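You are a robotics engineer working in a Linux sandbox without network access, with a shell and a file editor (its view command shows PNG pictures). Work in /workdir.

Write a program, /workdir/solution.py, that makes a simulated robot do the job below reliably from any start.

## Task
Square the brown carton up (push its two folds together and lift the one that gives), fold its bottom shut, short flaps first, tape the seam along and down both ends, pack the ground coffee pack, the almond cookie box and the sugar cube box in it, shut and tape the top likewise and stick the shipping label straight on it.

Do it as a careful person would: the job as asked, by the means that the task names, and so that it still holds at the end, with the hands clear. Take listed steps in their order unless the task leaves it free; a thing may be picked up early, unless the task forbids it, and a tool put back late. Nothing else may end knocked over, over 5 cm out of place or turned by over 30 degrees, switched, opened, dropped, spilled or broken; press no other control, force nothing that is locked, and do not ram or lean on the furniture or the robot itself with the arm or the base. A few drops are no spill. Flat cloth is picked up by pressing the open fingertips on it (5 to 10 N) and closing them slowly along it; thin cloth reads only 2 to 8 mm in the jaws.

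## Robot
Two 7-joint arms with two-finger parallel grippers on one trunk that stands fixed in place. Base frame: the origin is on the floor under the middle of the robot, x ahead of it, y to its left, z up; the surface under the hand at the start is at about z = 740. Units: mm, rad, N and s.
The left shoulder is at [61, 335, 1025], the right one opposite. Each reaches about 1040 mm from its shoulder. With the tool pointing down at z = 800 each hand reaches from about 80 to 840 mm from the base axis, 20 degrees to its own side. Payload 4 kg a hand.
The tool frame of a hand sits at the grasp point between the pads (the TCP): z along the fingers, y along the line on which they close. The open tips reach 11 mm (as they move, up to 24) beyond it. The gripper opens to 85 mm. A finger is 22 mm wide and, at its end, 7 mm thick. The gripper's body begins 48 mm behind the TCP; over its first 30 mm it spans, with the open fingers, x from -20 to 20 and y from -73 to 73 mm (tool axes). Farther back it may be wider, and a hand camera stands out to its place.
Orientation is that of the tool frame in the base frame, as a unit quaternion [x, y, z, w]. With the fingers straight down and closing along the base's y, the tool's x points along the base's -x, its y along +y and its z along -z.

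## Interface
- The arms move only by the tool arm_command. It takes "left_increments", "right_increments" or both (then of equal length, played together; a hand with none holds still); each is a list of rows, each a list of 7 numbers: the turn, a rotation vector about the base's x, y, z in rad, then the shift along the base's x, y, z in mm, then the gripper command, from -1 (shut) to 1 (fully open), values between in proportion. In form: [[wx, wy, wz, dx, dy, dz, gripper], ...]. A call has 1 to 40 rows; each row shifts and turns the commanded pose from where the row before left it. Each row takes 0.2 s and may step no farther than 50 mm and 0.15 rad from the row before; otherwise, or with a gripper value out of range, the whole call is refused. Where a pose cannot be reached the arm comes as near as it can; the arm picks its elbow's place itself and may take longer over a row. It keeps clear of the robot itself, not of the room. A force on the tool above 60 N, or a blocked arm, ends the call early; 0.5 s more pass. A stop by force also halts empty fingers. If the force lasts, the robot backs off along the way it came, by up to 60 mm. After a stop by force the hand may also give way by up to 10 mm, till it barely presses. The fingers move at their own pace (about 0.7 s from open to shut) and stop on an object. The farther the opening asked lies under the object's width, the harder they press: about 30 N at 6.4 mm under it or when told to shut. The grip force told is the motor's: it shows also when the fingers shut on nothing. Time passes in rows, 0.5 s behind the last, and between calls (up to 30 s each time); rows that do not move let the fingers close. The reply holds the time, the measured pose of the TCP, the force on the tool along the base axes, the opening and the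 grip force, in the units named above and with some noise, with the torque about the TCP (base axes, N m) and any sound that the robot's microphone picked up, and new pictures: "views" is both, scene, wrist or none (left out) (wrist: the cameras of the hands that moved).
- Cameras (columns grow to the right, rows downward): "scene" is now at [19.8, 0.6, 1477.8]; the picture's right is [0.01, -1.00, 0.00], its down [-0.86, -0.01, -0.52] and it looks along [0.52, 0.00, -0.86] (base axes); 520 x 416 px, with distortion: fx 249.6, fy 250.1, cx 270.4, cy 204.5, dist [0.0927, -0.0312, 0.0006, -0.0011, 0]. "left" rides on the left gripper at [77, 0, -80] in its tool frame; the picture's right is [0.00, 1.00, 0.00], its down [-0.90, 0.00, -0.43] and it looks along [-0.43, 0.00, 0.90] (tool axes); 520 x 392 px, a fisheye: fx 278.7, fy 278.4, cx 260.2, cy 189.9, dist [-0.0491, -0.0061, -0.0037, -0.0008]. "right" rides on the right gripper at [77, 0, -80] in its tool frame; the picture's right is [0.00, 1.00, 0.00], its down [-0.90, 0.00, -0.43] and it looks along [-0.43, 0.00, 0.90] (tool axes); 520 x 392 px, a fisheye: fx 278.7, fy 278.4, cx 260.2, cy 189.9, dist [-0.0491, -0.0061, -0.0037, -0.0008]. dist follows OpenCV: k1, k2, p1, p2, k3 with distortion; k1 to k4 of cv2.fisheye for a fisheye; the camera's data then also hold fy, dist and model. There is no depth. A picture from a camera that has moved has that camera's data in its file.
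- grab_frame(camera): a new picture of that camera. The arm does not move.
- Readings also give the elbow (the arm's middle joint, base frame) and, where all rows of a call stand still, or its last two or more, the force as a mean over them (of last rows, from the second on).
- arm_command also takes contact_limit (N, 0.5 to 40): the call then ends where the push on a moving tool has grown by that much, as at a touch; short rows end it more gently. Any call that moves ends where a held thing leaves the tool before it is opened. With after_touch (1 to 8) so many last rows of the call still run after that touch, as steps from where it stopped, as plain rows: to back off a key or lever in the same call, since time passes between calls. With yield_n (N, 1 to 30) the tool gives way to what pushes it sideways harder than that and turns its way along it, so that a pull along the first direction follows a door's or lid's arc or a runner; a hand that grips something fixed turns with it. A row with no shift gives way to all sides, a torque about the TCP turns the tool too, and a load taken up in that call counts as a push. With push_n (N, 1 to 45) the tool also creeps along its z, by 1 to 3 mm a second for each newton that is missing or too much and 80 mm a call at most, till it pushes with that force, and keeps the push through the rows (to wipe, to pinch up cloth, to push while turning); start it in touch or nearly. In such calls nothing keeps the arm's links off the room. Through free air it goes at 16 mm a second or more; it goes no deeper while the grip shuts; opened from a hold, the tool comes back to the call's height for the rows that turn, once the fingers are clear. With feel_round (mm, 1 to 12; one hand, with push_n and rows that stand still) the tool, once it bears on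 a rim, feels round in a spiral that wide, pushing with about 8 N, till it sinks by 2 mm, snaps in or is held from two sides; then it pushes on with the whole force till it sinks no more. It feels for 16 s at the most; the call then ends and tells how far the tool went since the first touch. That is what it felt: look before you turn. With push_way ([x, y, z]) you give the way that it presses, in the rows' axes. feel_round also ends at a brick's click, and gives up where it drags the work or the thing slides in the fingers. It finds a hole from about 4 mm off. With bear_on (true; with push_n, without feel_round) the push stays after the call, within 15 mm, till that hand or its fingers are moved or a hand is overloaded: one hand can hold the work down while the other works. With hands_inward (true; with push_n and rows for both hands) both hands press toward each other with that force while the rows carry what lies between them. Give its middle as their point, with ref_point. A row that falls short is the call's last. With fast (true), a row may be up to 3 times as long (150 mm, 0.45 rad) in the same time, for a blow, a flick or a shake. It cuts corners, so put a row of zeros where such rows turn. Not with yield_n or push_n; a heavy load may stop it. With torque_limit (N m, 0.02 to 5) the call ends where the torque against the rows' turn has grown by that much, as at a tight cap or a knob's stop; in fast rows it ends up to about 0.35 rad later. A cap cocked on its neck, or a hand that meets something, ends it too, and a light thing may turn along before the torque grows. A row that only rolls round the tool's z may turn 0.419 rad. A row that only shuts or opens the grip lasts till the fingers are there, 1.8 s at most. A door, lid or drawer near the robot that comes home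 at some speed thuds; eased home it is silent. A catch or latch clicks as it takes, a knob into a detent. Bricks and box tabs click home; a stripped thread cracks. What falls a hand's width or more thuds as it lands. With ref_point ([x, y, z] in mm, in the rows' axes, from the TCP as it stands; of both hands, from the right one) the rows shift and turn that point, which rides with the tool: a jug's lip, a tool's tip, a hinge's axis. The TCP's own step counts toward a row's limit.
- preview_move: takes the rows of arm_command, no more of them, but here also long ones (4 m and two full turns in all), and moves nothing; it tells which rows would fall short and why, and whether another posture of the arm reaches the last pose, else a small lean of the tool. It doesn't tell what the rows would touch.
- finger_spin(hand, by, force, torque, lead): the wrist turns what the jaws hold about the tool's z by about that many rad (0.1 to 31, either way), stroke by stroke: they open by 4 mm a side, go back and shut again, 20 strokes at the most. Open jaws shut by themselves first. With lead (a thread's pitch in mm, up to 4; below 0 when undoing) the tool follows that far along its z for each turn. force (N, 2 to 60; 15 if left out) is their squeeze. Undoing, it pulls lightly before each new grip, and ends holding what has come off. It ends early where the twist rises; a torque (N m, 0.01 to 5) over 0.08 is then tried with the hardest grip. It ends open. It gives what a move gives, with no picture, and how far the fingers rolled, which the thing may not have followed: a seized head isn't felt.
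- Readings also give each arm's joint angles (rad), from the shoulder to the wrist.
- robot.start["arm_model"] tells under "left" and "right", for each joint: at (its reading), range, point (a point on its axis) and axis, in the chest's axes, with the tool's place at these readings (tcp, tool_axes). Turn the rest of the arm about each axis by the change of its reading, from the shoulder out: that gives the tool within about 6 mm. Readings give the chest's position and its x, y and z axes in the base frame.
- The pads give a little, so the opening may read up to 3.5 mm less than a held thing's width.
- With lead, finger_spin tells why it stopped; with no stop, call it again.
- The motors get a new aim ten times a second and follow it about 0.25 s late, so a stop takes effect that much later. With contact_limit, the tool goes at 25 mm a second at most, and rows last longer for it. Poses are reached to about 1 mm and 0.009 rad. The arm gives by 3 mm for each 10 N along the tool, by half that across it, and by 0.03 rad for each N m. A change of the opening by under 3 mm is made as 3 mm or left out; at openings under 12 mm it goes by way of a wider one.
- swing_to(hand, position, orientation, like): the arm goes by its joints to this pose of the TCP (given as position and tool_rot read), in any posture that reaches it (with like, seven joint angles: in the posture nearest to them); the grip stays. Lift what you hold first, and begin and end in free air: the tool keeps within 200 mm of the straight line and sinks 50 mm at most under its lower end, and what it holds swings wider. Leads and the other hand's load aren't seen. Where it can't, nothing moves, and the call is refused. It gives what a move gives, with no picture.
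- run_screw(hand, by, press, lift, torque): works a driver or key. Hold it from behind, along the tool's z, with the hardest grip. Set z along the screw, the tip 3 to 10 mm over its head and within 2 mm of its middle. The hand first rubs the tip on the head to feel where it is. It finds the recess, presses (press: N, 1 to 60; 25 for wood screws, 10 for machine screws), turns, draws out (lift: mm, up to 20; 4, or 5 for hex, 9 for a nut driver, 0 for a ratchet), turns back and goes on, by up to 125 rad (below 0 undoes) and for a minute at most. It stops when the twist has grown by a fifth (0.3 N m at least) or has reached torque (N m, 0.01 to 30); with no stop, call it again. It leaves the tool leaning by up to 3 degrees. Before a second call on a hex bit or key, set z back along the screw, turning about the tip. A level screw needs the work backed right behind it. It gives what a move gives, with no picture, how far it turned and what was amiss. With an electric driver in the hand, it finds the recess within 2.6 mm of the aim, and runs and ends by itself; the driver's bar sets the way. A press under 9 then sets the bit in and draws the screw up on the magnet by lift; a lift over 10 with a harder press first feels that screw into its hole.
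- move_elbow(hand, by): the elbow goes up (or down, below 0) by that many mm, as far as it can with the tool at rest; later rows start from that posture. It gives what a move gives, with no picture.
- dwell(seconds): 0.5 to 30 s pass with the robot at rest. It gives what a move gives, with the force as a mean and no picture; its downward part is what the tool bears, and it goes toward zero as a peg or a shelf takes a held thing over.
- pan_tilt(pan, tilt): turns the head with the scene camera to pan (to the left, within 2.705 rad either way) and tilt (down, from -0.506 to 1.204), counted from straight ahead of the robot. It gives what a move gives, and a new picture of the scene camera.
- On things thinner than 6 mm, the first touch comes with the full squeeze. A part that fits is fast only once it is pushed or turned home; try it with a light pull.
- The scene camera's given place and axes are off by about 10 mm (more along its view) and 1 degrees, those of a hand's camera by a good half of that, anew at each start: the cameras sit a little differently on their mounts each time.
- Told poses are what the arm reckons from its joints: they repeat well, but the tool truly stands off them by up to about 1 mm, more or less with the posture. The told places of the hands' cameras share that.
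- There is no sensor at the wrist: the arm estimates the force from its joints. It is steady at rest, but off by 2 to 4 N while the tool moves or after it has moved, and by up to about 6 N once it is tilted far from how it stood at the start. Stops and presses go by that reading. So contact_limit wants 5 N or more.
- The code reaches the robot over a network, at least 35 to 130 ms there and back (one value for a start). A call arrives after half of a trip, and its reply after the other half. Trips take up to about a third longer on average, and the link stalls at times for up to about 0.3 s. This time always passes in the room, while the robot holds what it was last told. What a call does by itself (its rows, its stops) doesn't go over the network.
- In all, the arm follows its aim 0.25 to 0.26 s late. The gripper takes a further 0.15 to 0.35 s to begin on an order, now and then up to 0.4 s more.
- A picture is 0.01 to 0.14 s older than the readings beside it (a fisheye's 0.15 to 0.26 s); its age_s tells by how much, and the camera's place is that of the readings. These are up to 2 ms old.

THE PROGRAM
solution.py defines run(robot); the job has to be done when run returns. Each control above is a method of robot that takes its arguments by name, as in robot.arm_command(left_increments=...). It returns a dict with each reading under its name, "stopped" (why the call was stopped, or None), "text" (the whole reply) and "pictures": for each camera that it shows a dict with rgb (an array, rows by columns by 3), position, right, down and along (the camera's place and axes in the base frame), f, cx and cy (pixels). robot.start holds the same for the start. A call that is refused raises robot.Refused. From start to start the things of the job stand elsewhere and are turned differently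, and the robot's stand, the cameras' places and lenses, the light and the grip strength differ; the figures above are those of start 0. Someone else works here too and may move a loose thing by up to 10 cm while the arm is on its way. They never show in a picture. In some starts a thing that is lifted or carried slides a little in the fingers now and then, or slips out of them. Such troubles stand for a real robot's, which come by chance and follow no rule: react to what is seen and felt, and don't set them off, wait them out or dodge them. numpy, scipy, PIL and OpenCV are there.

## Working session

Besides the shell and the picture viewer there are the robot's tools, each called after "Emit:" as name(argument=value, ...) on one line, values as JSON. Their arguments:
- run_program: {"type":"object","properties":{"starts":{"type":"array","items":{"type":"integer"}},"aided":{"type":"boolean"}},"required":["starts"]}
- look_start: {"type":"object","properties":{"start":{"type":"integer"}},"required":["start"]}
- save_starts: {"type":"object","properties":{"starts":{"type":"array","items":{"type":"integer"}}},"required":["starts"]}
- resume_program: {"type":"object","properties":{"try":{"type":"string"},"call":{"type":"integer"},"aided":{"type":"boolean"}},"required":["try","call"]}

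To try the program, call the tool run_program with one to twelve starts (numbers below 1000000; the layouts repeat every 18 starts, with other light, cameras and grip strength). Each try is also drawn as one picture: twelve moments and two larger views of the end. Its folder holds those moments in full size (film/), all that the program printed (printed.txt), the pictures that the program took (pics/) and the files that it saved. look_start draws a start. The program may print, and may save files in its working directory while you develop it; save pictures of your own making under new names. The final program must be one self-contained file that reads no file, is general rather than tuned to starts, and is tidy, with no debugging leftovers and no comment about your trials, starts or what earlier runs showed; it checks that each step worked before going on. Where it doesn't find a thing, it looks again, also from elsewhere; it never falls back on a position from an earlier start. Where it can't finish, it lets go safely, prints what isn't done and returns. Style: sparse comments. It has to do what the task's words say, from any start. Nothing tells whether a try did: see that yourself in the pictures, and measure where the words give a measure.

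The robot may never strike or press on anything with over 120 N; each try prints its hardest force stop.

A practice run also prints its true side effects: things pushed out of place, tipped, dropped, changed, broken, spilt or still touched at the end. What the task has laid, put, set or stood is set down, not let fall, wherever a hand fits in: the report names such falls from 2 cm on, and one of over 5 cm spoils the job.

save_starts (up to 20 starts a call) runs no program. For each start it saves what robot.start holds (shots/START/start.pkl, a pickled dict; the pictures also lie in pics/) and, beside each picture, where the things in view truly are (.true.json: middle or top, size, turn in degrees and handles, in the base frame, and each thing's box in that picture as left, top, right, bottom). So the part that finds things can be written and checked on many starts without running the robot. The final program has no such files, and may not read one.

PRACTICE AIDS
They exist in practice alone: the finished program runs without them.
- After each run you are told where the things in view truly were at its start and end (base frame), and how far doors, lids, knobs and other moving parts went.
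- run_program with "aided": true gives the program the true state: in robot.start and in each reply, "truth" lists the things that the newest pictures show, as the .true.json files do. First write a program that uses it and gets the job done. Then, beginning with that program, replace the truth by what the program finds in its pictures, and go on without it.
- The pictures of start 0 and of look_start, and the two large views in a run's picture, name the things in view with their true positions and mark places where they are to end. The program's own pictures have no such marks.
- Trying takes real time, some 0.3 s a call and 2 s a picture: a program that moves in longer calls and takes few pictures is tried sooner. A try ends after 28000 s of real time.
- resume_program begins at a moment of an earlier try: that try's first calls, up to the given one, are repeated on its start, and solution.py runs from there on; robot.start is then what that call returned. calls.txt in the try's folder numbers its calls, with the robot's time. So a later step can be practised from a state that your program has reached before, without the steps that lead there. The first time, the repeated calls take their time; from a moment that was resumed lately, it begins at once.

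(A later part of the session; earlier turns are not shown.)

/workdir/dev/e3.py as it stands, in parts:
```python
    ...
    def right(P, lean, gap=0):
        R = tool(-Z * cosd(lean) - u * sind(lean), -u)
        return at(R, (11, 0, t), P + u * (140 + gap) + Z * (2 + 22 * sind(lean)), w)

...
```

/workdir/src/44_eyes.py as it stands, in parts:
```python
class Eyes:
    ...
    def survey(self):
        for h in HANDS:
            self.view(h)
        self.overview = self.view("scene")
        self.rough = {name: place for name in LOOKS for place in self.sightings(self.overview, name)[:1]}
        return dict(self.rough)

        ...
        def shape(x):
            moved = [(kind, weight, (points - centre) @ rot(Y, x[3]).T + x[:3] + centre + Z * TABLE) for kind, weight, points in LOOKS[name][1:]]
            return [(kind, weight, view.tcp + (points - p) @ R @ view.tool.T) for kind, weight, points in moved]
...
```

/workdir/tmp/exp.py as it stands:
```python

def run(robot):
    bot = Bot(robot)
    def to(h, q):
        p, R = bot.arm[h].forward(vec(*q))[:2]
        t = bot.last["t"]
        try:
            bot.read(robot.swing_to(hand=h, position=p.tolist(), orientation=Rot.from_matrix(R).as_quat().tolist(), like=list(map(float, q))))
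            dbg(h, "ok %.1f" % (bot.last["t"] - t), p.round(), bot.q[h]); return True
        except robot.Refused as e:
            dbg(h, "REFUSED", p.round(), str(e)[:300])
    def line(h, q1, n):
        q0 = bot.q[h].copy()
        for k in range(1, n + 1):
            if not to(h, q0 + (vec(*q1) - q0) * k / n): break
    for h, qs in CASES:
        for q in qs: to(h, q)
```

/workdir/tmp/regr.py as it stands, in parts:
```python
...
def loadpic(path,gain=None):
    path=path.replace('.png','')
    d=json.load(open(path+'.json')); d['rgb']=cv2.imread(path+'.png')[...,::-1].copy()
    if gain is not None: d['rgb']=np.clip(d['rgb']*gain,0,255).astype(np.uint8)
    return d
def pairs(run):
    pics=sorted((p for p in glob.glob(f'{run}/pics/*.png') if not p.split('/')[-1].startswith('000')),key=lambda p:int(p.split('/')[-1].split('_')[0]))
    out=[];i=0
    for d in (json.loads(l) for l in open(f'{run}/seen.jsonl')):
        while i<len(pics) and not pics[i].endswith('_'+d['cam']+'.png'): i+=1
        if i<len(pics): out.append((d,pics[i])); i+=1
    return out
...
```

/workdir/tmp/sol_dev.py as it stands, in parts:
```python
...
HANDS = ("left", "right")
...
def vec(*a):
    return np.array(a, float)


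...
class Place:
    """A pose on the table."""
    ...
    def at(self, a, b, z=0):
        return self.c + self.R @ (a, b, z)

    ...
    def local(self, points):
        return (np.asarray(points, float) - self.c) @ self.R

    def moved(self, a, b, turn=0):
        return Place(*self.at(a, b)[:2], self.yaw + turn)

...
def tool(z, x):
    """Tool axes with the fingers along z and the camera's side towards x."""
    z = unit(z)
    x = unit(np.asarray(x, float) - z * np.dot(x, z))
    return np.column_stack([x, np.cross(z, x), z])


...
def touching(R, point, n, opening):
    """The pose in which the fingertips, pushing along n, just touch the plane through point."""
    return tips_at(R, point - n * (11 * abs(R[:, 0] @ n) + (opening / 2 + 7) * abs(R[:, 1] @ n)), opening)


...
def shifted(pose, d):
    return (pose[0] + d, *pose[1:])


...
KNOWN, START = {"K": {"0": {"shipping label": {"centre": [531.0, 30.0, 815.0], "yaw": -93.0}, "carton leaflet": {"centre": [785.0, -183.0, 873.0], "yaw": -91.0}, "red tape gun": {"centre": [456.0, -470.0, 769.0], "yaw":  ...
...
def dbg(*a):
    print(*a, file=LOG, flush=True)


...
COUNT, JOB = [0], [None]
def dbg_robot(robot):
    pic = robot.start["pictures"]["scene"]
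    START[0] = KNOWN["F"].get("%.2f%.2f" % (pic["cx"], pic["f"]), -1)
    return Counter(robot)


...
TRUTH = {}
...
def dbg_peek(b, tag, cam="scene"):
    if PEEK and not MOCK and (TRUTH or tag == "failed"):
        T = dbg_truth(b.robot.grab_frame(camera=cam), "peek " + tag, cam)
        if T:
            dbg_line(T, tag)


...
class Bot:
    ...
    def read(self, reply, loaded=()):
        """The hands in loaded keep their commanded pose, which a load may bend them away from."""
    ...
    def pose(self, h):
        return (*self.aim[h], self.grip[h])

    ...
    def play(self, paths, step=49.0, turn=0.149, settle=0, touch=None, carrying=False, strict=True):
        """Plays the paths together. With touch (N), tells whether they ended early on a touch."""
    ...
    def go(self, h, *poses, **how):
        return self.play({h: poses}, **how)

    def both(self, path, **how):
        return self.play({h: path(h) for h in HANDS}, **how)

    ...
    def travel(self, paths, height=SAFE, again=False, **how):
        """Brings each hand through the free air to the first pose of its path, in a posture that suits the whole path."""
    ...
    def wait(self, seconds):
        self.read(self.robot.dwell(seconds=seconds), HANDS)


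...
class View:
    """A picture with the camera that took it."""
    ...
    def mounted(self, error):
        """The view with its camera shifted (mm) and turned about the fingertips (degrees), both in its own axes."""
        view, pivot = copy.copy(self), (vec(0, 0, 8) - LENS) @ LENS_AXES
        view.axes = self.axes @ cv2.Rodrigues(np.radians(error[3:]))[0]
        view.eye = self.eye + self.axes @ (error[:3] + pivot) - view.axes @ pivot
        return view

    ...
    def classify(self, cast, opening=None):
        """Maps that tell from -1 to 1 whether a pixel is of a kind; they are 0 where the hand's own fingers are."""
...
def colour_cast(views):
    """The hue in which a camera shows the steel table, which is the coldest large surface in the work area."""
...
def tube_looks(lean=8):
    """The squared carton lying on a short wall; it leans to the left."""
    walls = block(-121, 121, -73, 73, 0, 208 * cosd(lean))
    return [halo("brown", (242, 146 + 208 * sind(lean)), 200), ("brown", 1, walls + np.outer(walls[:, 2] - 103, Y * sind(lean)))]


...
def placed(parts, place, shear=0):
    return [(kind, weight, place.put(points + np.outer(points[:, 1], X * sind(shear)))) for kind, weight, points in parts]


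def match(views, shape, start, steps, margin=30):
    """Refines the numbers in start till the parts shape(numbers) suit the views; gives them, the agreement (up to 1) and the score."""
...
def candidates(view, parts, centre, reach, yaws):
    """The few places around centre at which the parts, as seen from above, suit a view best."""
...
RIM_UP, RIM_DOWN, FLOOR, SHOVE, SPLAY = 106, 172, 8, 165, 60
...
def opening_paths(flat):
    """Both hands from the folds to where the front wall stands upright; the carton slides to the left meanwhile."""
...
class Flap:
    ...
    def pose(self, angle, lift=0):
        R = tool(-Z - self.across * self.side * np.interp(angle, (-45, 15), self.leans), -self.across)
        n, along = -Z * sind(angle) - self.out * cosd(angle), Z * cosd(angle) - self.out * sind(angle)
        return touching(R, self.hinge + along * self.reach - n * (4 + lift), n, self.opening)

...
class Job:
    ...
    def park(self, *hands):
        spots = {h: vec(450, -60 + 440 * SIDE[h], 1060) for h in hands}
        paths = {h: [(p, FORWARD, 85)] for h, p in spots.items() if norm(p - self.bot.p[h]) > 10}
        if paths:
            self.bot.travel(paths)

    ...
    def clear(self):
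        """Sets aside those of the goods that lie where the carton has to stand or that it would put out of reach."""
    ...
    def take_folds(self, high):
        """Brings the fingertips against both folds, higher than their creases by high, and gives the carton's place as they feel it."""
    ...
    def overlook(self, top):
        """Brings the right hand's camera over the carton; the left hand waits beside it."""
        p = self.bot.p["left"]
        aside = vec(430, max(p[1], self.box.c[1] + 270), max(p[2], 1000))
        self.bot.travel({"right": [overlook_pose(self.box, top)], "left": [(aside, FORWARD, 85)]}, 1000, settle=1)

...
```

```bash
cd /workdir; grep -v "^        q" runs/048_start255/log.txt | sed -n '/== 1/,$p' | tail -42 | cut -c1-190; ls runs/048_start255/film; cat src/50_paths.py | sed -n 1,75p
```

```text
== 1 squaring the carton  call 59 t=116 
   try 435 -180 -92 cost 12 ease 0.50
#60 take_folds:1561 t=122 |l 438,-60,849 F1,-0,1 w50 |r 427,-445,851 F0,0,1 w50
   found flat carton 435 -181 -91.7 q 0.93 ERR 0.4 0.7 0.3
#63 take_folds:1564 t=127 |l 438,-63,827 F1,0,1 w50 |r 427,-447,827 F-1,1,1 w50
#64 take_folds:1565 t=130 |l 439,-63,764 F2,1,1 w50 |r 428,-446,766 F-1,-0,-0 w50
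#65 take_folds:1566 t=132 |l 439,-72,764 F1,1,-0 w50 |r 427,-438,766 F-1,-2,-1 w50 STOP row 5 (right hand): touch
#66 open_folds:1579 t=135 |l 439,-70,903 F1,9,6 w51 |r 429,-384,765 F-0,-12,-2 w50
   give 9.1
#67 open_folds:1583 t=140 |l 435,-150,950 F1,1,0 w50 |r 428,-409,990 F-1,1,-1 w50
#68 open_tube:1593 t=142 |l 435,-150,950 F1,1,0 w50 |r 434,-202,970 F1,0,-0 w50
#69 open_tube:1594 t=145 |l 435,-150,950 F1,1,0 w50 |r 433,-238,949 F-0,1,-0 w50
#70 open_tube:1596 t=147 |l 437,-90,981 F2,1,0 w50 |r 432,-275,922 F0,2,0 w50
#72 open_tube:1599 t=163 |l 437,-90,981 F2,1,0 w50 |r 436,-158,1012 F-1,1,-3 w50
#73 square:1606 t=167 |l 430,84,1000 F-0,1,1 w85 |r 400,-187,1090 F1,-1,-1 w85
   mount right [ 0.84 -3.44 -2.33  0.    0.   -0.06] [0.03 0.04]
   carton q 0.57 moved -22.0 -62.7 3.9 [7.] 
   T seen bb=-0 bt=-0 bw=140 fb=-0 ft=-0 lb=0 lt=0 lw=40
== 2 standing it bottom up  call 74 t=167 box 411 -249 2.2
   try 490 -210 18 cost 1 ease 0.22
   posture left 0.13 -> 0.29 [ 0.37  0.74  0.    2.16 -1.97  1.48  1.35]
   posture right 0.11 -> 0.46 [-1.37  1.32 -1.2   1.57 -0.29  1.51  0.36]
#75 carry:1643 t=169 |l 430,84,1030 F1,0,0 w85 |r 400,-187,1090 F1,-0,-1 w85
#76 carry:1643 t=172 |l 430,84,1030 F2,-0,1 w85 |r 415,-386,1029 F0,2,-2 w60
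#77 carry:1643 t=173 |l 430,84,1030 F2,0,1 w85 |r 416,-387,1030 F0,3,-3 w60
#78 carry:1643 t=176 |l 406,-110,1030 F2,-0,0 w60 |r 416,-387,1030 F0,2,-3 w60
#79 carry:1643 t=188 |l 405,-111,1030 F0,-1,-0 w60 |r 416,-387,1030 F0,3,-3 w60
#80 carry:1643 t=189 |l 406,-111,956 F2,-0,-1 w60 |r 416,-386,956 F-0,2,-1 w60
#81 carry:1644 t=191 |l 406,-134,896 F2,-1,-1 w60 |r 416,-363,896 F-0,1,-2 w60
#82 carry:1647 t=193 |l 406,-162,896 F3,0,-1 w60 |r 414,-336,896 F-0,0,-2 w60
   squeeze 0.9 at -6
#83 carry:1647 t=195 |l 407,-165,896 F2,1,-0 w60 |r 414,-332,896 F0,-0,-2 w60
   squeeze 1.4 at -10
#84 carry:1647 t=196 |l 407,-170,896 F1,1,0 w60 |r 414,-327,896 F1,0,-2 w60
   squeeze 0.9 at -14
FAILED the hands don't hold the carton | run:2097 stand:1671 carry:1653
#85 let_go:2078 t=198 |l 407,-170,1090 F2,-1,-2 w60 |r 414,-327,896 F1,1,-2 w60
#86 let_go:2078 t=199 |l 407,-170,1090 F2,-1,-2 w60 |r 414,-327,1091 F-1,2,-3 w60
#87 let_go:2081 t=203 |l 449,380,1060 F1,-1,1 w85 |r 451,-500,1060 F-0,-0,1 w85
00_0s.png
01_14s.png
02_31s.png
03_42s.png
04_58s.png
05_71s.png
06_89s.png
07_102s.png
08_127s.png
09_142s.png
10_188s.png
11_203s.png


STAND_HOLD, FLIP_HOLD = ((52, 0), 35, 1), ((0, 18), 45, 2)
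RIM_UP, RIM_DOWN, FLOOR, SHOVE, SPLAY = 106, 172, 8, 165, 60


def press_pose(h, flat, turn, z):
    """Shut fingertips over the flat carton, the two hands side by side on a line turned against its length."""
    line = flat.moved(70, 0, turn)
    point = line.at(-90 * SIDE[h], 0, z)
    return touching(within_reach(h, point * (1, 1, 0) + Z * 860, tool(-Z, line.e2)), point, -Z, 0)


def lifter_axes(flat, angle):
    return rot(flat.e2, -np.interp(angle, (40, 85), (0, 20))) @ tool(-Z, flat.e1)


def lifter_pose(flat, angle, reach=193, back=0):
    """The left fingertips at the rim of the front wall, which stands at that angle on its hinge."""
    return tips_at(lifter_axes(flat, angle), flat.at(100 - back - reach * cosd(angle), 0, 3.2 + reach * sind(angle)), 50, 11)


def blocker_pose(flat, lean, gap, back=0):
    """The right fingertips behind the right fold; at the least lean their edge is level with its crease."""
    R = tool(-Z * cosd(lean) - flat.e1 * sind(lean), -flat.e1)
    return tips_at(R, flat.at(240 - back + gap, 0, 2.3 + 22 * sind(lean)), 50, 11)


def opening_paths(flat):
    """Both hands from the folds to where the front wall stands upright; the carton slides to the left meanwhile."""
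    left, right = [], []
    for a in (0, 3, 6, 10, *range(15, 90, 5), 89):
        k = np.clip((a - 25) / 55, 0, 1)
        left.append(lifter_pose(flat, a, 193, SHOVE * k))
        right.append(blocker_pose(flat, 17 + 29 * k, -5 + 7 * k, SHOVE * k))
    for a, gap in ((94, 6), (99, 14), (103, 26), (105, 45)):
        left.append(lifter_pose(flat, a, 193 + (a - 89) * 0.3, SHOVE))
        right.append(blocker_pose(flat, 46, gap, SHOVE))
    right += [shifted(right[-1], flat.e1 * a + Z * z) for a, z in ((35, 30), (75, 130), (85, 225))]
    return {"left": left + left[-1:] * 3, "right": right}


def bending_pose(flat, angle, lift=0):
    """The right fingertips on the top wall of the tube, close to its left fold."""
    along = np.interp(angle, (105, 114, 122, 129), (121, 128, 128, 120)) - SHOVE - 200 * cosd(angle)
    return tips_at(tool(-Z - flat.e1 * 1.6, -flat.e1), flat.at(along, 0, 6.5 + lift + 200 * sind(angle)), 50, -11)


def clamp_pose(h, box, z, roll, gap, hold, most, firm):
    """A hand flat on a long wall. The carton's middle is z over the table; roll is 0 upright, 90 lying, 180 bottom up.
    hold is the hands' place across the carton and towards its top, most how steeply they come down on it when it stands."""
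    inward, up, slope = -SIDE[h] * box.e2, Z * cosd(roll) + box.e1 * sind(roll), most * cosd(roll)
    grip = box.at(0, 0, z) + np.cross(up, box.e2) * hold[0] + up * hold[1]
    edge = math.copysign(11, slope)
    gap *= max(firm, 1 + 3 * sind(slope)**2) if gap < 0 else 1
    return tips_at(tool(inward * cosd(slope) - up * sind(slope), up), grip + up * edge - inward * (74 + gap), 60, edge)


def standing_path(h, tube, spot, gap):
    path = [clamp_pose(h, tube, z, 90, gap, *STAND_HOLD) for z in (104, 210)]
    return path + [clamp_pose(h, tube.toward(spot, k * k), 210, 90 + 90 * k, gap, *STAND_HOLD) for k in np.linspace(0, 1, 13)[1:]]


def flipping_path(h, box, spot, gap):
    """The carton is turned over in the air before the robot, where both wrists have room."""
    air = Place(450, -130, 3)
    path = [clamp_pose(h, box, z, 180, gap, *FLIP_HOLD) for z in (121, 215)]
    for k in np.linspace(0, 1, 25)[1:]:
        there = min(1, 3.5 * k, 3.5 * (1 - k))
        path.append(clamp_pose(h, (box if k < 0.5 else spot).toward(air, there), 215 + 30 * there, 180 - 180 * k, gap, *FLIP_HOLD))
    return path


class Flap:
    """A hand's poses on a flap that it bends by some angle from upright, away from out. The hand leans to its own side."""
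```

```bash
cd /workdir; cat src/20_bot.py
```

```text
def roll_of(h, R):
    """How a hand is rolled: 0 with its camera ahead, 90 with it outward, -180 with it towards the robot."""
    axis = np.cross(R[:, 2], -Z)
    x = R[:, 0] if norm(axis) < 1e-6 else rot(axis, math.degrees(math.atan2(norm(axis), -R[2, 2]))) @ R[:, 0]
    return wrap(SIDE[h] * math.degrees(math.atan2(x[1], x[0])) + 40) - 40


def rolled(h, roll):
    return rot(Z, SIDE[h] * roll) @ FORWARD


class Bot:
    """Moves the hands along paths of poses (place, axes, opening) and keeps the last readings."""

    def __init__(self, robot):
        self.robot = robot
        self.arm = {h: Arm(robot.start, h) for h in HANDS}
        self.p, self.R, self.q, self.force, self.width, self.aim = {}, {}, {}, {}, {}, {}
        self.heard = ""
        self.read(robot.start)
        self.grip = dict(self.width)

    def read(self, reply, loaded=()):
        """The hands in loaded keep their commanded pose, which a load may bend them away from."""
        self.last = reply
        self.heard += str(reply.get("heard", ""))
        for h in HANDS:
            self.p[h], self.R[h] = vec(*reply[h + "_position"]), Rot.from_quat(reply[h + "_tool_rot"]).as_matrix()
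            self.q[h], self.width[h] = vec(*reply[h + "_joint angles"]), reply[h + "_grip_width"]
            self.force[h] = vec(*reply.get(h + "_mean force", reply[h + "_wrist_force"]))
            if h not in loaded:
                self.aim[h] = (self.p[h], self.R[h])

    def pose(self, h):
        return (*self.aim[h], self.grip[h])

    def give(self):
        """How far the thing between the hands holds them apart, beyond what was commanded."""
        return norm(self.p["left"] - self.p["right"]) - norm(self.aim["left"][0] - self.aim["right"][0])

    def rows(self, paths, step, turn):
        """The pose of each row, the hands passing their paths' poses at the same time."""
        out = {h: [self.pose(h)] for h in paths}
        for k in range(max(map(len, paths.values()))):
            legs = {}
            for h, path in paths.items():
                (p, R, _), (p1, R1, opening) = out[h][-1], path[min(k, len(path) - 1)]
                legs[h] = (p, R, p1 - p, turn_between(R, R1), opening)
            n = math.ceil(max(max(norm(d) / step, norm(a) / turn, 0.5) for _, _, d, a, _ in legs.values()))
            for h, (p, R, d, a, opening) in legs.items():
                out[h] += [(p + d * i / n, cv2.Rodrigues(a * i / n)[0] @ R, opening) for i in range(1, n + 1)]
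        return {h: v[1:] for h, v in out.items()}

    def play(self, paths, step=49.0, turn=0.149, settle=0, touch=None, carrying=False, strict=True):
        """Plays the paths together. With touch (N), tells whether they ended early on a touch."""
        todo = {h: v + v[-1:] * settle for h, v in self.rows(paths, step, turn).items()}
        while any(todo.values()):
            args = {"contact_limit": touch} if touch else {}
            for h, v in todo.items():
                args[h + "_increments"] = [[*map(float, turn_between(a[1], b[1])), *map(float, b[0] - a[0]), float(np.clip(b[2] / 42.5 - 1, -1, 1))]
                                           for a, b in zip([self.aim[h]] + v, v[:40])]
            reply = self.robot.arm_command(**args)
            stop, short = reply["stopped"] or "", "out of reach" in reply["text"]
            row = re.search(r"row (\d+)", stop)
            n = min(int(row[1]) if row else 40, len(v))
            for h, v in todo.items():
                self.aim[h], self.grip[h] = v[n - 1][:2], v[n - 1][2]
            self.read(reply, () if stop else [h for h in HANDS if not (short and h in todo)])
            dbg_call(self)
            if "left the tool" in stop:
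                if carrying is True or carrying and carrying + " hand" in stop:
                    raise Slipped("the held thing slipped out")
            elif "changed by" in stop:
                return True
            elif stop:
                raise Trouble("a hand ran into something")
            elif short and strict and any(norm(self.p[h] - v[n - 1][0]) > 12 or norm(turn_between(self.R[h], v[n - 1][1])) > 0.12 for h, v in todo.items()):
                raise Short("a pose is out of reach")
            todo = self.rows({h: v[n - 1:] for h, v in todo.items()}, 49.9, 0.1499) if stop or short and n < len(v) else {h: v[n:] for h, v in todo.items()}
        return False

    def go(self, h, *poses, **how):
        return self.play({h: poses}, **how)

    def both(self, path, **how):
        return self.play({h: path(h) for h in HANDS}, **how)

    def shift(self, h, d, **how):
        return self.go(h, shifted(self.pose(h), d), **how)

    def jaws(self, h, opening, settle=4):
        self.go(h, (*self.aim[h], opening), settle=settle)
        return self.width[h]

    def route(self, h, path, height, wide):
        """A way through the free air to a path, nearer to the shoulder or farther from it if need be, and the ease of both."""
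        up, over = raised(h, self.pose(h), height), raised(h, path[0], height)
        a, b = roll_of(h, up[1]), roll_of(h, over[1])
        half = cv2.Rodrigues(turn_between(up[1], over[1]) / 2)[0] @ up[1] if abs(a - b) < 100 else rolled(h, (a + b) / 2)
        mid = (up[0] + over[0]) / 2 + Y * SIDE[h] * wide * (abs(a - b) > 60)
        ways = []
        for pull in (0, 80, -80, 160, -160):
            way = [up, (mid + unit((SHOULDER[h] - mid) * (1, 1, 0)) * pull, half, over[2]), over]
            ways.append((self.arm[h].follow(self.q[h], way + list(path)), way))
            if ways[-1][0] >= 0.15:
                break
        return max(ways, key=lambda w: w[0])

    def swing(self, h, pose, q):
        """Goes to a pose by the joints, by way of a place near the shoulder if the straight way is refused; tells whether it got there."""
        def to(p, R, like):
            try:
                self.read(self.robot.swing_to(hand=h, position=p.tolist(), orientation=Rot.from_matrix(R).as_quat().tolist(), like=like.tolist()), [OTHER[h]])
                dbg_call(self)
                return True
            except self.robot.Refused:
                dbg("   REFUSED")
                return False
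        there = self.arm[h].inverse(*pose[:2], q, 80)[0]
        if to(*pose[:2], there):
            return True
        near = vec(430, SIDE[h] * max(330, SIDE[h] * self.p[OTHER[h]][1] + 280), SAFE + 70)
        ways = [(np.abs(way - there).max(), R, way) for R in (FORWARD, rolled(h, -60)) for way in self.arm[h].postures(near, R)]
        return to(near, *min(ways, key=lambda w: w[0])[1:]) and to(*pose[:2], there)

    def travel(self, paths, height=SAFE, again=False, **how):
        """Brings each hand through the free air to the first pose of its path, in a posture that suits the whole path."""
        routes, swings, high = {}, {}, max(SAFE, height) + 60
        for h, path in paths.items():
            now, routes[h] = self.route(h, path, height, 60 * (len(paths) > 1))
            now *= 0.3 if self.q[h][5] < 0 < now and not how.get("carrying") else 1
            if now < (0.06 if how.get("carrying") else 0.15) or again:
                up, _, over = routes[h]
                ease, q = self.arm[h].best([over, *path], self.q[h])
                dbg("   posture", h, "%.2f -> %.2f" % (now, ease), q)
                if ease > (-1 if again else now + 0.03):
                    if again or self.arm[h].follow(self.q[h], routes[h]) < 0.05 or q[5] * self.q[h][5] < 0:
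                        routes[h], over = [raised(h, up, high)], raised(h, over, high)
                    swings[h] = (over, q)
        try:
            if swings:
                self.play({h: routes[h][:1] for h in paths}, **{**how, "strict": False})
                for h in sorted(paths, key=lambda h: -norm(paths[h][0][0] - self.p[OTHER[h]])):
                    if routes[h][1:]:
                        self.go(h, *routes[h][1:], **how)
                    if h in swings and not self.swing(h, *swings[h]):
                        self.go(h, *self.route(h, paths[h], height, 0)[1], **how)
            self.play({h: ([] if swings else routes[h]) + [paths[h][0]] for h in paths}, **how)
        except Short:
            dbg("   SHORT in travel")
            if again:
                raise
            self.travel(paths, height, True, **how)
        self.aim.update({h: (self.p[h], self.R[h]) for h in paths})

    def wait(self, seconds):
        self.read(self.robot.dwell(seconds=seconds), HANDS)
```

```bash
cd /workdir; grep -n -B3 -A3 "give" runs/048_start255/log.txt | grep -v "^.*        q" | head -0; for f in runs/04[3-8]_*/log.txt; do echo -n "$(echo $f | cut -c6-17) "; grep -A3 -E "^#.*open_folds" $f | grep -E "open_folds|give" | sed -E 's/open_folds:[0-9]+ t=[0-9]+//' | head -3 | tr '\n' ' ' | sed -E 's/ w[0-9]+//g; s/ +/ /g' | awk '{print $3,$4,$7,$8,$9,$10,$11,$12,$13,$14,$17}'; done | awk 'NR%3==0 || /255/'; python3 - <<'E'
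import cv2,numpy as np,glob
a=cv2.imread('/workdir/runs/048_start255/film/08_127s.png'); b=cv2.imread('/workdir/runs/048_start255/film/09_142s.png'); print(a.shape)
p=sorted(glob.glob('/workdir/runs/048_start255/pics/*right.png'))[-1]; c=cv2.imread(p)
h=420
cv2.imwrite('/workdir/tmp/m.png',np.hstack([cv2.resize(i,(int(i.shape[1]*h/i.shape[0]),h)) for i in (a,b,c)]))
E
```

```text
043_start201 493,-92,904 F-2,8,5 F4,-9,-2 give 10.2 #38 |l 510,-173,955 F1,0,6 |r 
043_start206 562,-75,904 F-1,8,3 F-3,-8,0 give 9.2 #55 |l 554,-157,955 F-2,0,5 |r 
044_start218 495,104,903 F3,8,5 F-3,-11,-1 give 9.4 #45 |l 475,24,955 F-0,-1,6 |r 
044_start223 459,-74,903 F-1,10,5 F1,-10,-2 give 9.6 #38 |l 457,-155,956 F-0,5,8 |r 
044_start227 545,-44,902 F-1,7,4 F-0,-8,-1 give 9.5 #35 |l 549,-127,956 F-1,-1,6 |r 
044_start230 431,8,902 F-3,9,7 F2,-12,-0 give 10.3 #35 |l 432,-76,955 F-3,-2,7 |r 
046_start223 456,-74,903 F-1,9,5 F2,-6,-2 give 9.1 #38 |l 455,-156,956 F0,0,9 |r 
046_start235 537,-77,903 F-1,6,4 F1,-10,-1 give 8.9 #41 |l 538,-158,955 F-0,-1,5 |r 
046_start239 557,-36,904 F0,7,3 F-0,-7,-2 give 9.8 #44 |l 563,-118,955 F1,2,5 |r 
046_start242 566,-70,903 F-1,6,4 F-1,-7,0 give 9.8 #73 |l 564,-152,955 F-0,-1,7 |r 
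047_start232 423,-92,904 F2,7,7 F-2,-10,-2 give 8.9 #35 |l 419,-173,954 F3,-2,2 |r 
047_start244 485,33,903 F-4,5,3 F5,-7,-1 give 9.7 #39 |l 520,-41,956 F1,-1,6 |r 
047_start247 615,14,903 F3,6,3 F-3,-5,-1 give 8.8 #30 |l 575,-59,955 F0,-0,5 |r 
047_start250 417,-85,903 F-2,8,6 F2,-13,0 give 9.5 #38 |l 424,-167,956 F-2,0,7 |r 
048_start253 538,-78,904 F1,8,3 F-0,-7,-2 give 9.3 #43 |l 538,-159,955 F1,-0,2 |r 
048_start255 439,-70,903 F1,9,6 F-0,-12,-2 give 9.1 #67 |l 435,-150,950 F1,1,0 |r 
048_start256 395,30,903 F0,8,5 F1,-14,1 give 9.6 #37 |l 403,-52,956 F0,-1,8 |r 
048_start260 518,-72,904 F4,7,4 F-3,-10,-2 give 9.6 #53 |l 505,-154,955 F3,-1,5 |r 
048_start266 433,8,902 F-3,9,6 F2,-10,-1 give 9.5 #37 |l 434,-75,956 F-0,-2,8 |r 
(400, 640, 3)
```

View /workdir/tmp/m.png

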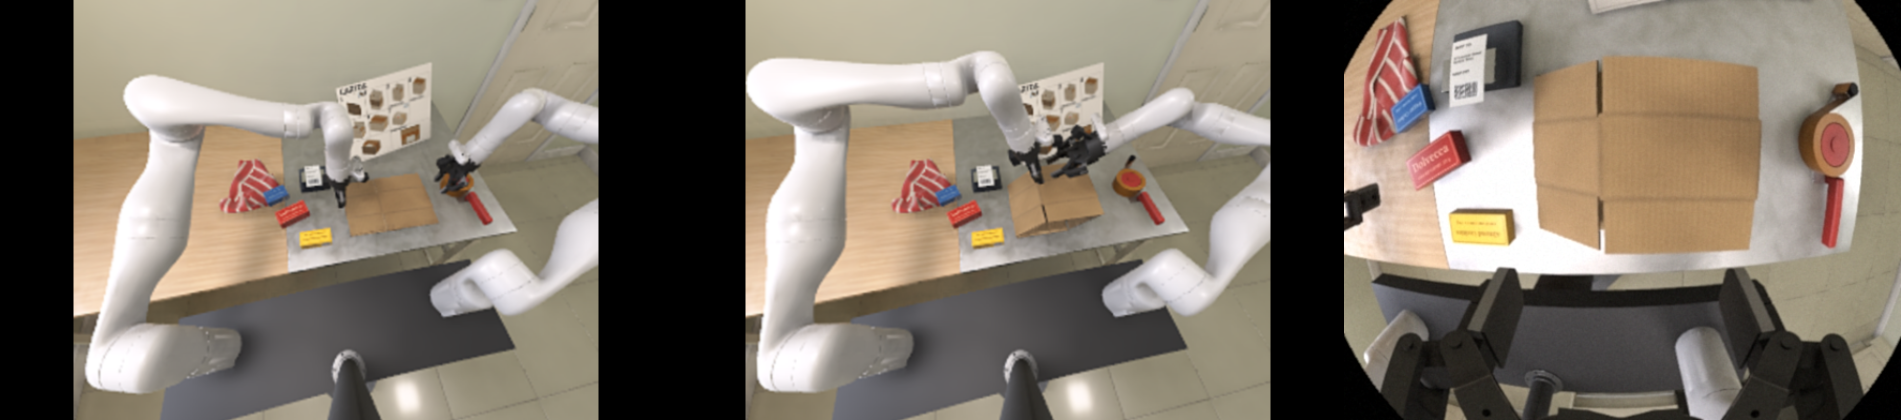

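```bash
cd /workdir; cat > tmp/tube.py <<'E'
exec(open('/workdir/tmp/regr.py').read().split("G={")[0])
from sol_dev import *
def tube(view, guess):
    fits = [match([view], lambda x: placed(tube_looks(x[3]), Place(*x[:3])), (*g.c[:2], g.yaw, lean), (8, 8, 4, 6), 50)
            for lean in (5, 30, 55, 80) for g in candidates(view, tube_looks(lean), guess.c, 120, guess.yaw + np.arange(-20, 21, 10))[:1]]
    return fits
for run in sorted(sum((glob.glob('/workdir/runs/%s*'%a) for a in sys.argv[2:]),[]))[int(sys.argv[1])::2]:
    P=pairs(run); log=open(run+'/log.txt').read()
    err=np.array(re.findall(r'mount right \[(.*?)\]',log)[-1].split(),float)
    cast=colour_cast([View(loadpic(p)) for p in [run+'/pics/000_right']+[p for d,p in P if d['cam']=='right' and d['opening']>84][:4]])
    for d,p in P:
        if 'square' not in d['tag'] or not d['tag'].startswith(('carton','tube')): continue
        v=View(loadpic(p)).mounted(err).classify(cast,85); g=Place(*d['box'])
        t=time.time(); fits=tube(v,g); t=time.time()-t
        x,q,s=max(fits,key=lambda f:f[1])
        xo,qo,_=match([v], lambda x: placed(tube_looks(), Place(*x[:3]), x[3]), (*g.c[:2], g.yaw, 0), (8, 8, 4, 2), 50)
        print(run[-12:],'lw',[round(t['now']) for n,t in d['truth'].items() if n.startswith('left wall')],'fit %.0f q %.2f'%(90-x[3],q),'vs old',np.round([*Place(*xo[:3]).local(Place(*x[:3]).c)[:2],x[2]-xo[2]],1),'qo %.2f'%qo,' '.join('%.0f/%.2f/%.2f'%(90-f[0][3],f[1],f[2]) for f in fits),'%.1fs'%t)
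E
(python3 tmp/tube.py 0 047 048 > tmp/r0.txt 2>&1 &  python3 tmp/tube.py 1 047 048 > tmp/r1.txt 2>&1; wait); cat tmp/r0.txt tmp/r1.txt | sort
```

```text
                                                                                                                 ~^^^^^^^^^^^
                                                                                                                 ~^^^^^^^^^^^
    cast=colour_cast([View(loadpic(p)) for p in [run+'/pics/000_right']+[p for d,p in P if d['cam']=='right' and d['opening']>84][:4]])
    cast=colour_cast([View(loadpic(p)) for p in [run+'/pics/000_right']+[p for d,p in P if d['cam']=='right' and d['opening']>84][:4]])
  File "/workdir/tmp/tube.py", line 10, in <module>
  File "/workdir/tmp/tube.py", line 10, in <module>
KeyError: 'opening'
KeyError: 'opening'
Traceback (most recent call last):
Traceback (most recent call last):
```

```bash
cd /workdir; sed -i "s/d\['opening'\]>84/(d.get('opening') or 0)>84/" tmp/tube.py tmp/regr.py; (python3 tmp/tube.py 0 047 048 > tmp/r0.txt 2>&1 &  python3 tmp/tube.py 1 047 048 > tmp/r1.txt 2>&1; wait); cat tmp/r0.txt tmp/r1.txt | sort
```

```text
047_start221 lw [82] fit 74 q 0.93 vs old [  0.4 -11.6  -0.4] qo 0.93 74/0.93/0.91 55/0.79/0.76 48/0.76/0.73 46/0.76/0.73 0.6s
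047_start232 lw [83] fit 77 q 0.96 vs old [ 0.6 -8.3  0.1] qo 0.95 77/0.96/0.94 48/0.76/0.73 41/0.78/0.73 41/0.77/0.72 0.6s
047_start233 lw [83] fit 77 q 0.97 vs old [-0.5 -7.8  0. ] qo 0.95 77/0.97/0.96 52/0.77/0.74 41/0.78/0.73 41/0.77/0.73 0.7s
047_start240 lw [82] fit 74 q 0.91 vs old [  1.6 -10.3   0.3] qo 0.93 74/0.91/0.89 38/0.75/0.73 37/0.76/0.72 38/0.77/0.72 0.6s
047_start244 lw [83] fit 72 q 0.88 vs old [  1.5 -13.   -0.2] qo 0.92 72/0.88/0.86 71/0.88/0.85 46/0.71/0.69 35/0.70/0.68 0.7s
047_start245 lw [83] fit 75 q 0.90 vs old [  1.2 -10.   -0.5] qo 0.91 75/0.90/0.88 50/0.72/0.70 28/0.72/0.71 27/0.86/0.81 0.6s
047_start246 lw [82] fit 75 q 0.88 vs old [  1.3 -11.1   0.2] qo 0.92 75/0.88/0.86 45/0.72/0.71 45/0.72/0.71 46/0.71/0.70 0.7s
047_start247 lw [82] fit 71 q 0.90 vs old [  1.2 -14.2   0.3] qo 0.91 71/0.90/0.88 44/0.77/0.75 35/0.78/0.75 30/0.80/0.76 0.6s
047_start248 lw [83] fit 78 q 0.97 vs old [ 0.  -6.9 -0.3] qo 0.95 78/0.97/0.96 53/0.78/0.75 41/0.78/0.74 41/0.78/0.74 0.7s
047_start249 lw [82] fit 78 q 0.93 vs old [ 2.1 -6.1 -0.2] qo 0.92 78/0.93/0.92 48/0.71/0.68 36/0.68/0.66 41/0.72/0.67 0.7s
047_start250 lw [81] fit 77 q 0.94 vs old [ 0.6 -9.7 -0.1] qo 0.93 77/0.94/0.93 50/0.77/0.75 45/0.77/0.74 44/0.76/0.73 0.7s
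047_start251 lw [82] fit 77 q 0.95 vs old [ 0.3 -7.6 -0.2] qo 0.94 77/0.95/0.94 42/0.78/0.75 42/0.77/0.74 42/0.77/0.74 0.7s
048_start252 lw [82] fit 72 q 0.91 vs old [ -0.  -12.3  -0.4] qo 0.92 72/0.91/0.89 33/0.81/0.76 34/0.80/0.76 32/0.79/0.75 0.7s
048_start253 lw [82] fit 72 q 0.91 vs old [  2.5 -12.6  -0.2] qo 0.92 72/0.91/0.88 41/0.79/0.76 41/0.78/0.75 41/0.78/0.75 0.7s
048_start254 lw [82] fit 73 q 0.88 vs old [ -4.3 -11.2  -0.7] qo 0.91 73/0.88/0.85 54/0.74/0.72 54/0.74/0.72 31/0.65/0.62 0.7s
048_start255 lw [40] fit 30 q 0.80 vs old [23.  67.   7.3] qo 0.53 34/0.79/0.77 33/0.80/0.77 30/0.80/0.78 30/0.80/0.77 0.7s
048_start256 lw [83] fit 77 q 0.96 vs old [ 1.1 -8.4  0. ] qo 0.94 77/0.96/0.92 44/0.77/0.73 44/0.77/0.73 28/0.77/0.71 0.7s
048_start257 lw [81] fit 74 q 0.93 vs old [ -1.  -11.3  -0.5] qo 0.92 74/0.93/0.92 47/0.77/0.75 46/0.77/0.74 29/0.77/0.71 0.7s
048_start259 lw [82] fit 75 q 0.91 vs old [  1.4 -10.7  -0.3] qo 0.93 75/0.91/0.89 54/0.76/0.73 45/0.74/0.71 47/0.74/0.71 0.7s
048_start260 lw [82] fit 75 q 0.92 vs old [  0.5 -10.5  -0.1] qo 0.93 75/0.92/0.90 61/0.81/0.78 28/0.70/0.68 33/0.70/0.65 0.6s
048_start261 lw [83] fit 73 q 0.87 vs old [  0.9 -11.2   0.6] qo 0.91 73/0.87/0.85 45/0.74/0.72 43/0.73/0.71 43/0.72/0.71 0.8s
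048_start265 lw [82] fit 72 q 0.88 vs old [  2.3 -11.    0.3] qo 0.91 72/0.88/0.86 48/0.77/0.74 46/0.76/0.73 47/0.75/0.72 0.6s
048_start266 lw [82] fit 77 q 0.92 vs old [-0.5 -7.9  0.3] qo 0.94 77/0.92/0.90 48/0.75/0.71 41/0.75/0.71 41/0.75/0.71 0.7s
048_start267 lw [82] fit 79 q 0.95 vs old [ 1.  -5.2  0.2] qo 0.94 79/0.95/0.93 48/0.71/0.68 34/0.69/0.67 28/0.77/0.71 0.7s
```

```bash
cd /workdir; cat exp.py; ls -t exp*/ e_*.py 2>/dev/null | head -5; sed -n '/def let_go/,$p' src/70_job.py; cat src/60_plan.py
```

```text
"""exp.py FILE : solution.py = dev build + FILE (which defines run)"""
import sys,subprocess
subprocess.run(['python3','/workdir/mk.py','out=/workdir/tmp/base.py']+sys.argv[2:])
open('/workdir/solution.py','w').write(open('/workdir/tmp/base.py').read()+'\n\nwhole = run\n'+open(sys.argv[1]).read())
exps/:
drop.py
    def let_go(self):
        """Sets down what the hands hold and takes them out of the way."""
        bot = self.bot
        if self.loaded:
            bot.play({h: [shifted(bot.pose(h), Z * (TABLE + 25 - bot.p[h][2]))] for h in self.loaded}, step=8, touch=8, strict=False)
            self.withdraw()
        for h in HANDS:
            bot.go(h, raised(h, bot.pose(h), SAFE + 60), strict=False)
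        if self.gun and bot.width["right"] > 10:
            self.lower_gun()
        self.park(*HANDS)

    def steps(self):
        return (("finding the things", lambda: (self.survey(), self.clear())), ("squaring the carton", self.square), ("standing it bottom up", self.stand),
                ("folding the bottom", lambda: (self.spread(RIM_DOWN, 45), self.shut(RIM_DOWN, 30))), ("taping the bottom", lambda: self.tape(RIM_DOWN)),
                ("turning the carton over", self.flip), ("opening the top", lambda: self.spread(RIM_UP, 85)), ("packing", self.pack),
                ("folding the top", lambda: self.shut(RIM_UP, SPLAY)), ("taping the top", lambda: self.tape(RIM_UP)), ("labelling", self.label))


def run(robot):
    robot = dbg_robot(robot)
    job = Job(robot)
    steps = job.steps()
    for k, (_, step) in enumerate(steps):
        if dbg_stage(job, k, _): continue
        try:
            step()
        except Exception as trouble:
            dbg_fail(job, trouble)
            print("Stopped: %s. Not done: %s." % (trouble, ", ".join(name for name, _ in steps[k:])))
            with contextlib.suppress(Trouble, robot.Refused):
                job.let_go()
            dbg_end(job)
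            return
    dbg_stage(job, len(steps), "end")
    dbg_end(job)


def first_easy(arms, ranked, paths, enough=0.2, tries=14):
    """The first of the ranked (cost, place) whose paths the arms manage well, else the best of them."""
    top, choice = -9.0, None
    for cost, place in ranked[:tries]:
        ease = 9.0
        for h, path in paths(place):
            ease = min(ease, arms[h].best(path)[0], (STRETCH - max(norm(wrist(h, pose)) for pose in path)) / 100)
            if ease <= top:
                break
        dbg("   try %.0f %.0f %.0f cost %.0f ease %.2f" % (*place.c[:2], place.yaw, cost, ease))
        if ease > top:
            top, choice = ease, place
        if ease > enough:
            break
    if choice is None:
        raise Trouble("there is no room to work in")
    return choice


def spaced(ranked):
    """The ranked places without those that lie close to a better one."""
    out = []
    for cost, place in sorted(ranked, key=lambda r: r[0]):
        if all(norm(place.c - p.c) + 4 * abs(place.yaw - p.yaw) > 28 for _, p in out):
            out.append((cost, place))
        if len(out) == 60:
            break
    return out


def squaring_place(arms, places):
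    """Where the flat carton has to lie so that both hands fit at its folds."""
    flat = places["flat carton"]
    room, depth = Room({k: v for k, v in places.items() if k != "flat carton"}), ground(places)
    zero = Place(0, 0, 0)
    poses = [lifter_pose(zero, 0, 207), blocker_pose(zero, 17, 7), *opening_paths(zero)["right"][6:20:3]]
    hands = zero.local(np.vstack([hand_points(p) for p in poses]))
    hands = hands[hands[:, 2] < 90]
    rim, walls = np.vstack([outline(-100, 241, -121, 121, 5), filled(-60, 200, -80, 80, 5, 45)]), block(-60, 200, -45, 45, 0, 0)
    centre = flat.at(70, 0)
    options = [flat] + [Place(centre[0] + dx, centre[1] + dy, yaw).moved(-70, 0)
                        for dx in range(-240, 181, 20) for dy in range(-90, 91, 10) for yaw in range(-120, -59, 6)]
    ranked = []
    for group in (options[i:i + 200] for i in range(0, len(options), 200)):
        fingers, edges = (room.gap(np.array([o.put(points) for o in group])) for points in (hands, rim))
        inside = depth(np.array([o.put(walls) for o in group])).min(-1)
        for o, f, e, d in zip(group, fingers, edges, inside):
            x, y, _ = o.at(70, 0)
            cost = 4 * max(0, 14 - f) + 20 * max(0, 4 - f) + 3 * max(0, -d) + 0.05 * abs(wrap(o.yaw + 88))**1.7 + 0.3 * max(0, 380 - x)
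            cost += 0.8 * max(0, norm((o.at(140 - SHOVE, 0) - (61, 335, TABLE))) - 700)
            if o is not flat:
                cost += 15 + 5 * max(0, 10 - e) + 0.08 * norm(o.at(70, 0) - centre) + 0.1 * abs(wrap(o.yaw - flat.yaw))
            ranked.append((cost, o))
    least = min(4, room.gap(flat.put(rim))) - 6
    ranked = spaced((cost + 6 * max(0, least - room.gap(np.vstack([slide_place(flat, o, k).put(rim) for k in np.linspace(0, 1, 9)]))), o)
                    for cost, o in sorted(ranked, key=lambda r: r[0])[:250])

    def paths(o):
        tube = o.moved(170 - SHOVE, 0, 90)
        yield "left", opening_paths(o)["left"][::8]
        yield "right", opening_paths(o)["right"][2::8] + [bending_pose(o, 100, 30), bending_pose(o, 129)]
        for h in HANDS:
            yield h, [clamp_pose(h, tube, z, 90, gap, *STAND_HOLD) for z, gap in ((200, 45), (104, 45), (104, -6), (210, -6))]
    return first_easy(arms, ranked, paths)


def slide_place(flat, goal, k):
    return flat.moved(70, 0).toward(goal.moved(70, 0), k).moved(-70, 0)


def working_place(arms, places, depth, rim):
    """Where the carton has to stand: clear of the things, its seam in the direction that suits the arm with the gun, and so far
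    away that the gun's handle passes the shoulder."""
    room, zero = Room(places), Place(0, 0, 0)
    poses = [clamp_pose(h, zero, z, roll, gap, *hold) for h in HANDS for gap in (0, 30)
             for z, roll, hold in ((121, 180, STAND_HOLD), (121, 180, FLIP_HOLD), (55, 0, FLIP_HOLD))]
    hands = zero.local(np.vstack([hand_points(p) for p in poses]))
    hands = hands[hands[:, 2] < 110]
    gun = np.vstack([drum(112, 0, 32, rim - 60, rim - 30, 8), drum(150, 0, 32, rim - 60, rim - 30, 8), drum(200, 0, 30, rim + 20, rim + 90, 8)])
    body = filled(-104, 104, -74, 74, 5)
    ranked = []
    for x, y in itertools.product(range(420, 611, 10), range(-330, -89, 10)):
        yaw = math.degrees(math.atan2(y + 345, x - 60)) - (x - 495) * 0.065
        o = Place(x, y, yaw)
        near = min(room.gap(o.put(hands)), room.gap(o.put(gun)))
        cost = 2 * max(0, 45 - room.gap(o.put(body))) + 3 * max(0, 15 - near) + 20 * max(0, 3 - min(near, room.gap(o.put(body)) - 8))
        cost += 0.3 * max(0, 110 - room.gap(o.put(body))) * (rim == RIM_UP)
        cost += 4 * max(0, 85 - depth(o.c)) + 0.15 * math.hypot(x - 485, y + 205) + 0.5 * max(0, math.hypot(x - 61, y - 335) - 715)
        handle = norm((o.at(-343, 0) - SHOULDER["right"])[:2])
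        cost += 3 * max(0, 100 - handle) + 30 * max(0, 88 - handle)
        ranked.append((cost, o))

    def paths(o):
        for droop in (0, 36):
            yield "right", Gun(GUN_GRIP - X * droop * 0.4, droop).course(o, rim + 4, FAR_LEAN)
        yield "left", [*long_flaps(o, rim)["left"].approach(SPLAY if rim == RIM_UP else 30), span_pose(o, rim)]
    return first_easy(arms, spaced(ranked), paths, 0.15)


def labelling_place(arms, places, box):
    """Where the carton has to stand so that the left hand can hold the label level over it."""
    room = Room(places)
    ranked = [(0, box)]
    for dx, dy, yaw in itertools.product((0, 25, 50, 75), (0, -25, -50, -75), (5, 15, 25)):
        o = Place(box.c[0] + dx, box.c[1] + dy, yaw)
        hands = np.vstack([hand_points(clamp_pose(h, o, 55, 0, gap, *FLIP_HOLD)) for h in HANDS for gap in (0, 30)])
        if room.gap(hands) > 8 and room.gap(o.put(filled(-104, 104, -74, 74, 5))) > 20:
            ranked.append((math.hypot(o.c[0] - 480, o.c[1] + 210) + abs(yaw - 15), o))
    return first_easy(arms, spaced(ranked), lambda o: [("left", label_path(places["label"], o))], 0.12)


def grasping(arms, room, place, size, then=()):
    """The hand, and the thing's place turned to suit it, for taking one of the goods and lifting it; None if it lies badly."""
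    if room.gap(place.put(np.vstack([footprint(size, z) for z in (72, 110, 150, 175)]))) < 8:
        return None
    options = []
    for h, turned in itertools.product(HANDS, (place, place.moved(0, 0, 180))):
        path = [grasp_pose(turned, size, z) for z in (200, 130, 65, 0)]
        away = [norm(wrist(h, pose)) for pose in (path[0], *then)]
        if away[0] < 728 and room.gap(np.vstack([hand_points(p) for p in path])) > 6:
            options.append((5 * max(max(away), 690) + abs(roll_of(h, path[0][1]) + 50 * SIDE[h]) + 100 * (h == "right"), h, turned, path))
    return next(((h, turned) for _, h, turned, path in sorted(options, key=lambda o: o[0]) if arms[h].best(path)[0] > 0.08), None)


def dragging(arms, room, depth, place, size):
    """The hand, its axes and the shift with which one of the goods can be dragged to where it can be taken, or None."""
    body = footprint(size)
    least = min(8, room.gap(place.put(body)) - 1)
    leans = [0 * X] + [way * slope for slope in (0.45, 0.8) for way in (X, -X, Y, -Y)]
    for length, heading in itertools.product((30, 50, 70, 90, 115, 150), (180, 150, 210, 120, 240, 90, 270, 60, 300, 30, 330, 0)):
        d = vec(cosd(heading), sind(heading), 0) * length
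        goal = Place(*(place.c + d)[:2], place.yaw)
        if depth(goal.c) < min(depth(place.c), 10) or min(room.gap(place.put(body) + d * k) for k in (0.25, 0.5, 0.75, 1)) < least:
            continue
        if not grasping(arms, room, goal, size) or not grasping(arms, room, Place(*(goal.c - unit(d) * 12)[:2], place.yaw), size):
            continue
        options = []
        for h, roll, lean in itertools.product(HANDS, (0, -45, 45, -90, 90), leans):
            R = within_reach(h, place.at(0, 0, 130), tool(-Z + lean, rolled(h, roll)[:, 0]))
            path = [drag_pose(R, p, size, z) for p, z in ((place, 180), (place, 110), (place, 55), (place, 0), (goal, 0), (goal, 110), (goal, 180))]
            gap = min(room.gap(np.vstack([hand_points(p) for p in path])), 20)
            if gap > 5:
                options.append((norm(place.c - SHOULDER[h]) / 10 + 35 * norm(lean) + abs(roll) / 10 - 2 * gap, h, R, path))
        for _, h, R, path in sorted(options, key=lambda o: o[0])[:24]:
            if arms[h].best(path)[0] > 0.08:
                return h, R, d
    return None


def spare_place(arms, h, room, depth, size):
    """A free place on the table where that hand can set one of the goods down, well away from the carton."""
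    ranked = []
    for x, y, yaw in itertools.product(range(340, 661, 20), range(-40, 301, 20), (0, 35 * -SIDE[h], 70 * -SIDE[h])):
        o = Place(x, y, yaw)
        if depth(o.c) > -110 and depth(o.c - Y * 150) > 0:
            ranked.append((3 * max(0, 45 - room.gap(o.put(footprint(size)))) + max(0, -depth(o.c)) + 0.4 * max(0, 100 - y) + 0.1 * abs(x - 480), o))
    for _, o in spaced(ranked):
        path = [grasp_pose(o, size, z) for z in (200, 130, 65, 0)]
        if room.gap(np.vstack([hand_points(p) for p in path])) > 10 and arms[h].best(path)[0] > 0.08 and grasping(arms, room, o, size):
            return o
    raise Trouble("there is no room to set the goods aside")
```

```bash
cd /workdir; cat > exps/half.py <<'E'
def run(robot):
    robot = dbg_robot(robot)
    job = Job(robot); JOB[0] = job; bot = job.bot
    job.survey(); job.clear()
    stop = {0: 11, 1: 15, 2: 18}[START[0] % 3] if START[0] >= 0 else 11
    flat = job.take_folds({h: 0 for h in HANDS})
    ways = opening_paths(flat)
    bot.both(lambda h: ways[h][:stop], step=25, settle=1)
    dbg_peek(bot, "at %d" % stop)
    bot.play({"left": [shifted(bot.pose("left"), Z * 30), shifted(bot.pose("left"), Z * 90)]}, step=45, settle=2)
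    dbg_peek(bot, "off")
    bot.play({"right": [shifted(bot.pose("right"), flat.e1 * 35 + Z * 30), shifted(bot.pose("right"), flat.e1 * 75 + Z * 230)]}, step=45, settle=2)
    bot.wait(12)
    job.box = flat.moved(170 - SHOVE, 0, 90)
    job.overlook(208)
    dbg_peek(bot, "look", "right")
    dbg(flat.c, flat.yaw, {n: t for n, (c, t) in TRUTH.items() if "wall" in n or n == "brown carton"})
    T = TRUTH["brown carton"][1]
    hinges = [vec(*t["centre"]) for n, (c, t) in TRUTH.items() if "wall" in n]
    mid = Place(*flat.at(70 - SHOVE * np.clip((5 * stop - 10 - 25) / 55, 0, 1), 0)[:2], flat.yaw)
    job.park("left")
    def press(z):
        return touching(tool(-Z, mid.e2), mid.at(0, 0, z), -Z, 0)
    bot.travel({"right": [press(230), press(6)]})
    for z in (150, 100, 50, 20, 7):
        bot.go("right", press(z), step=20, settle=1)
        dbg_peek(bot, "press %d" % z)
    bot.wait(3)
    bot.go("right", press(150), settle=1)
    dbg_peek(bot, "released")
    bot.wait(10)
    dbg_peek(bot, "later")
    bot.go("right", press(7), step=25, settle=1)
    bot.wait(25)
    bot.go("right", press(150), settle=1)
    dbg_peek(bot, "released")
    bot.wait(10)
    dbg_peek(bot, "later")
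E
python3 exp.py exps/half.py; grep -c aside runs/04[78]*/log.txt | grep ":0" | tr '\n' ' '; grep -n "KNOWN" mk.py | head
```

```text
2116 lines
runs/047_start221/log.txt:0 runs/047_start232/log.txt:0 runs/047_start233/log.txt:0 runs/047_start240/log.txt:0 runs/047_start244/log.txt:0 runs/047_start245/log.txt:0 runs/047_start247/log.txt:0 runs/047_start248/log.txt:0 runs/047_start249/log.txt:0 runs/047_start250/log.txt:0 runs/047_start251/log.txt:0 runs/048_start252/log.txt:0 runs/048_start253/log.txt:0 runs/048_start254/log.txt:0 runs/048_start256/log.txt:0 runs/048_start257/log.txt:0 runs/048_start259/log.txt:0 runs/048_start261/log.txt:0 runs/048_start265/log.txt:0 runs/048_start266/log.txt:0 runs/048_start267/log.txt:0 15:s=s.replace('INSPECT = False','INSPECT = %s'%('inspect' in a)).replace('KNOWN, START = None','KNOWN, START = '+open('/workdir/tmp/known.json').read())
```

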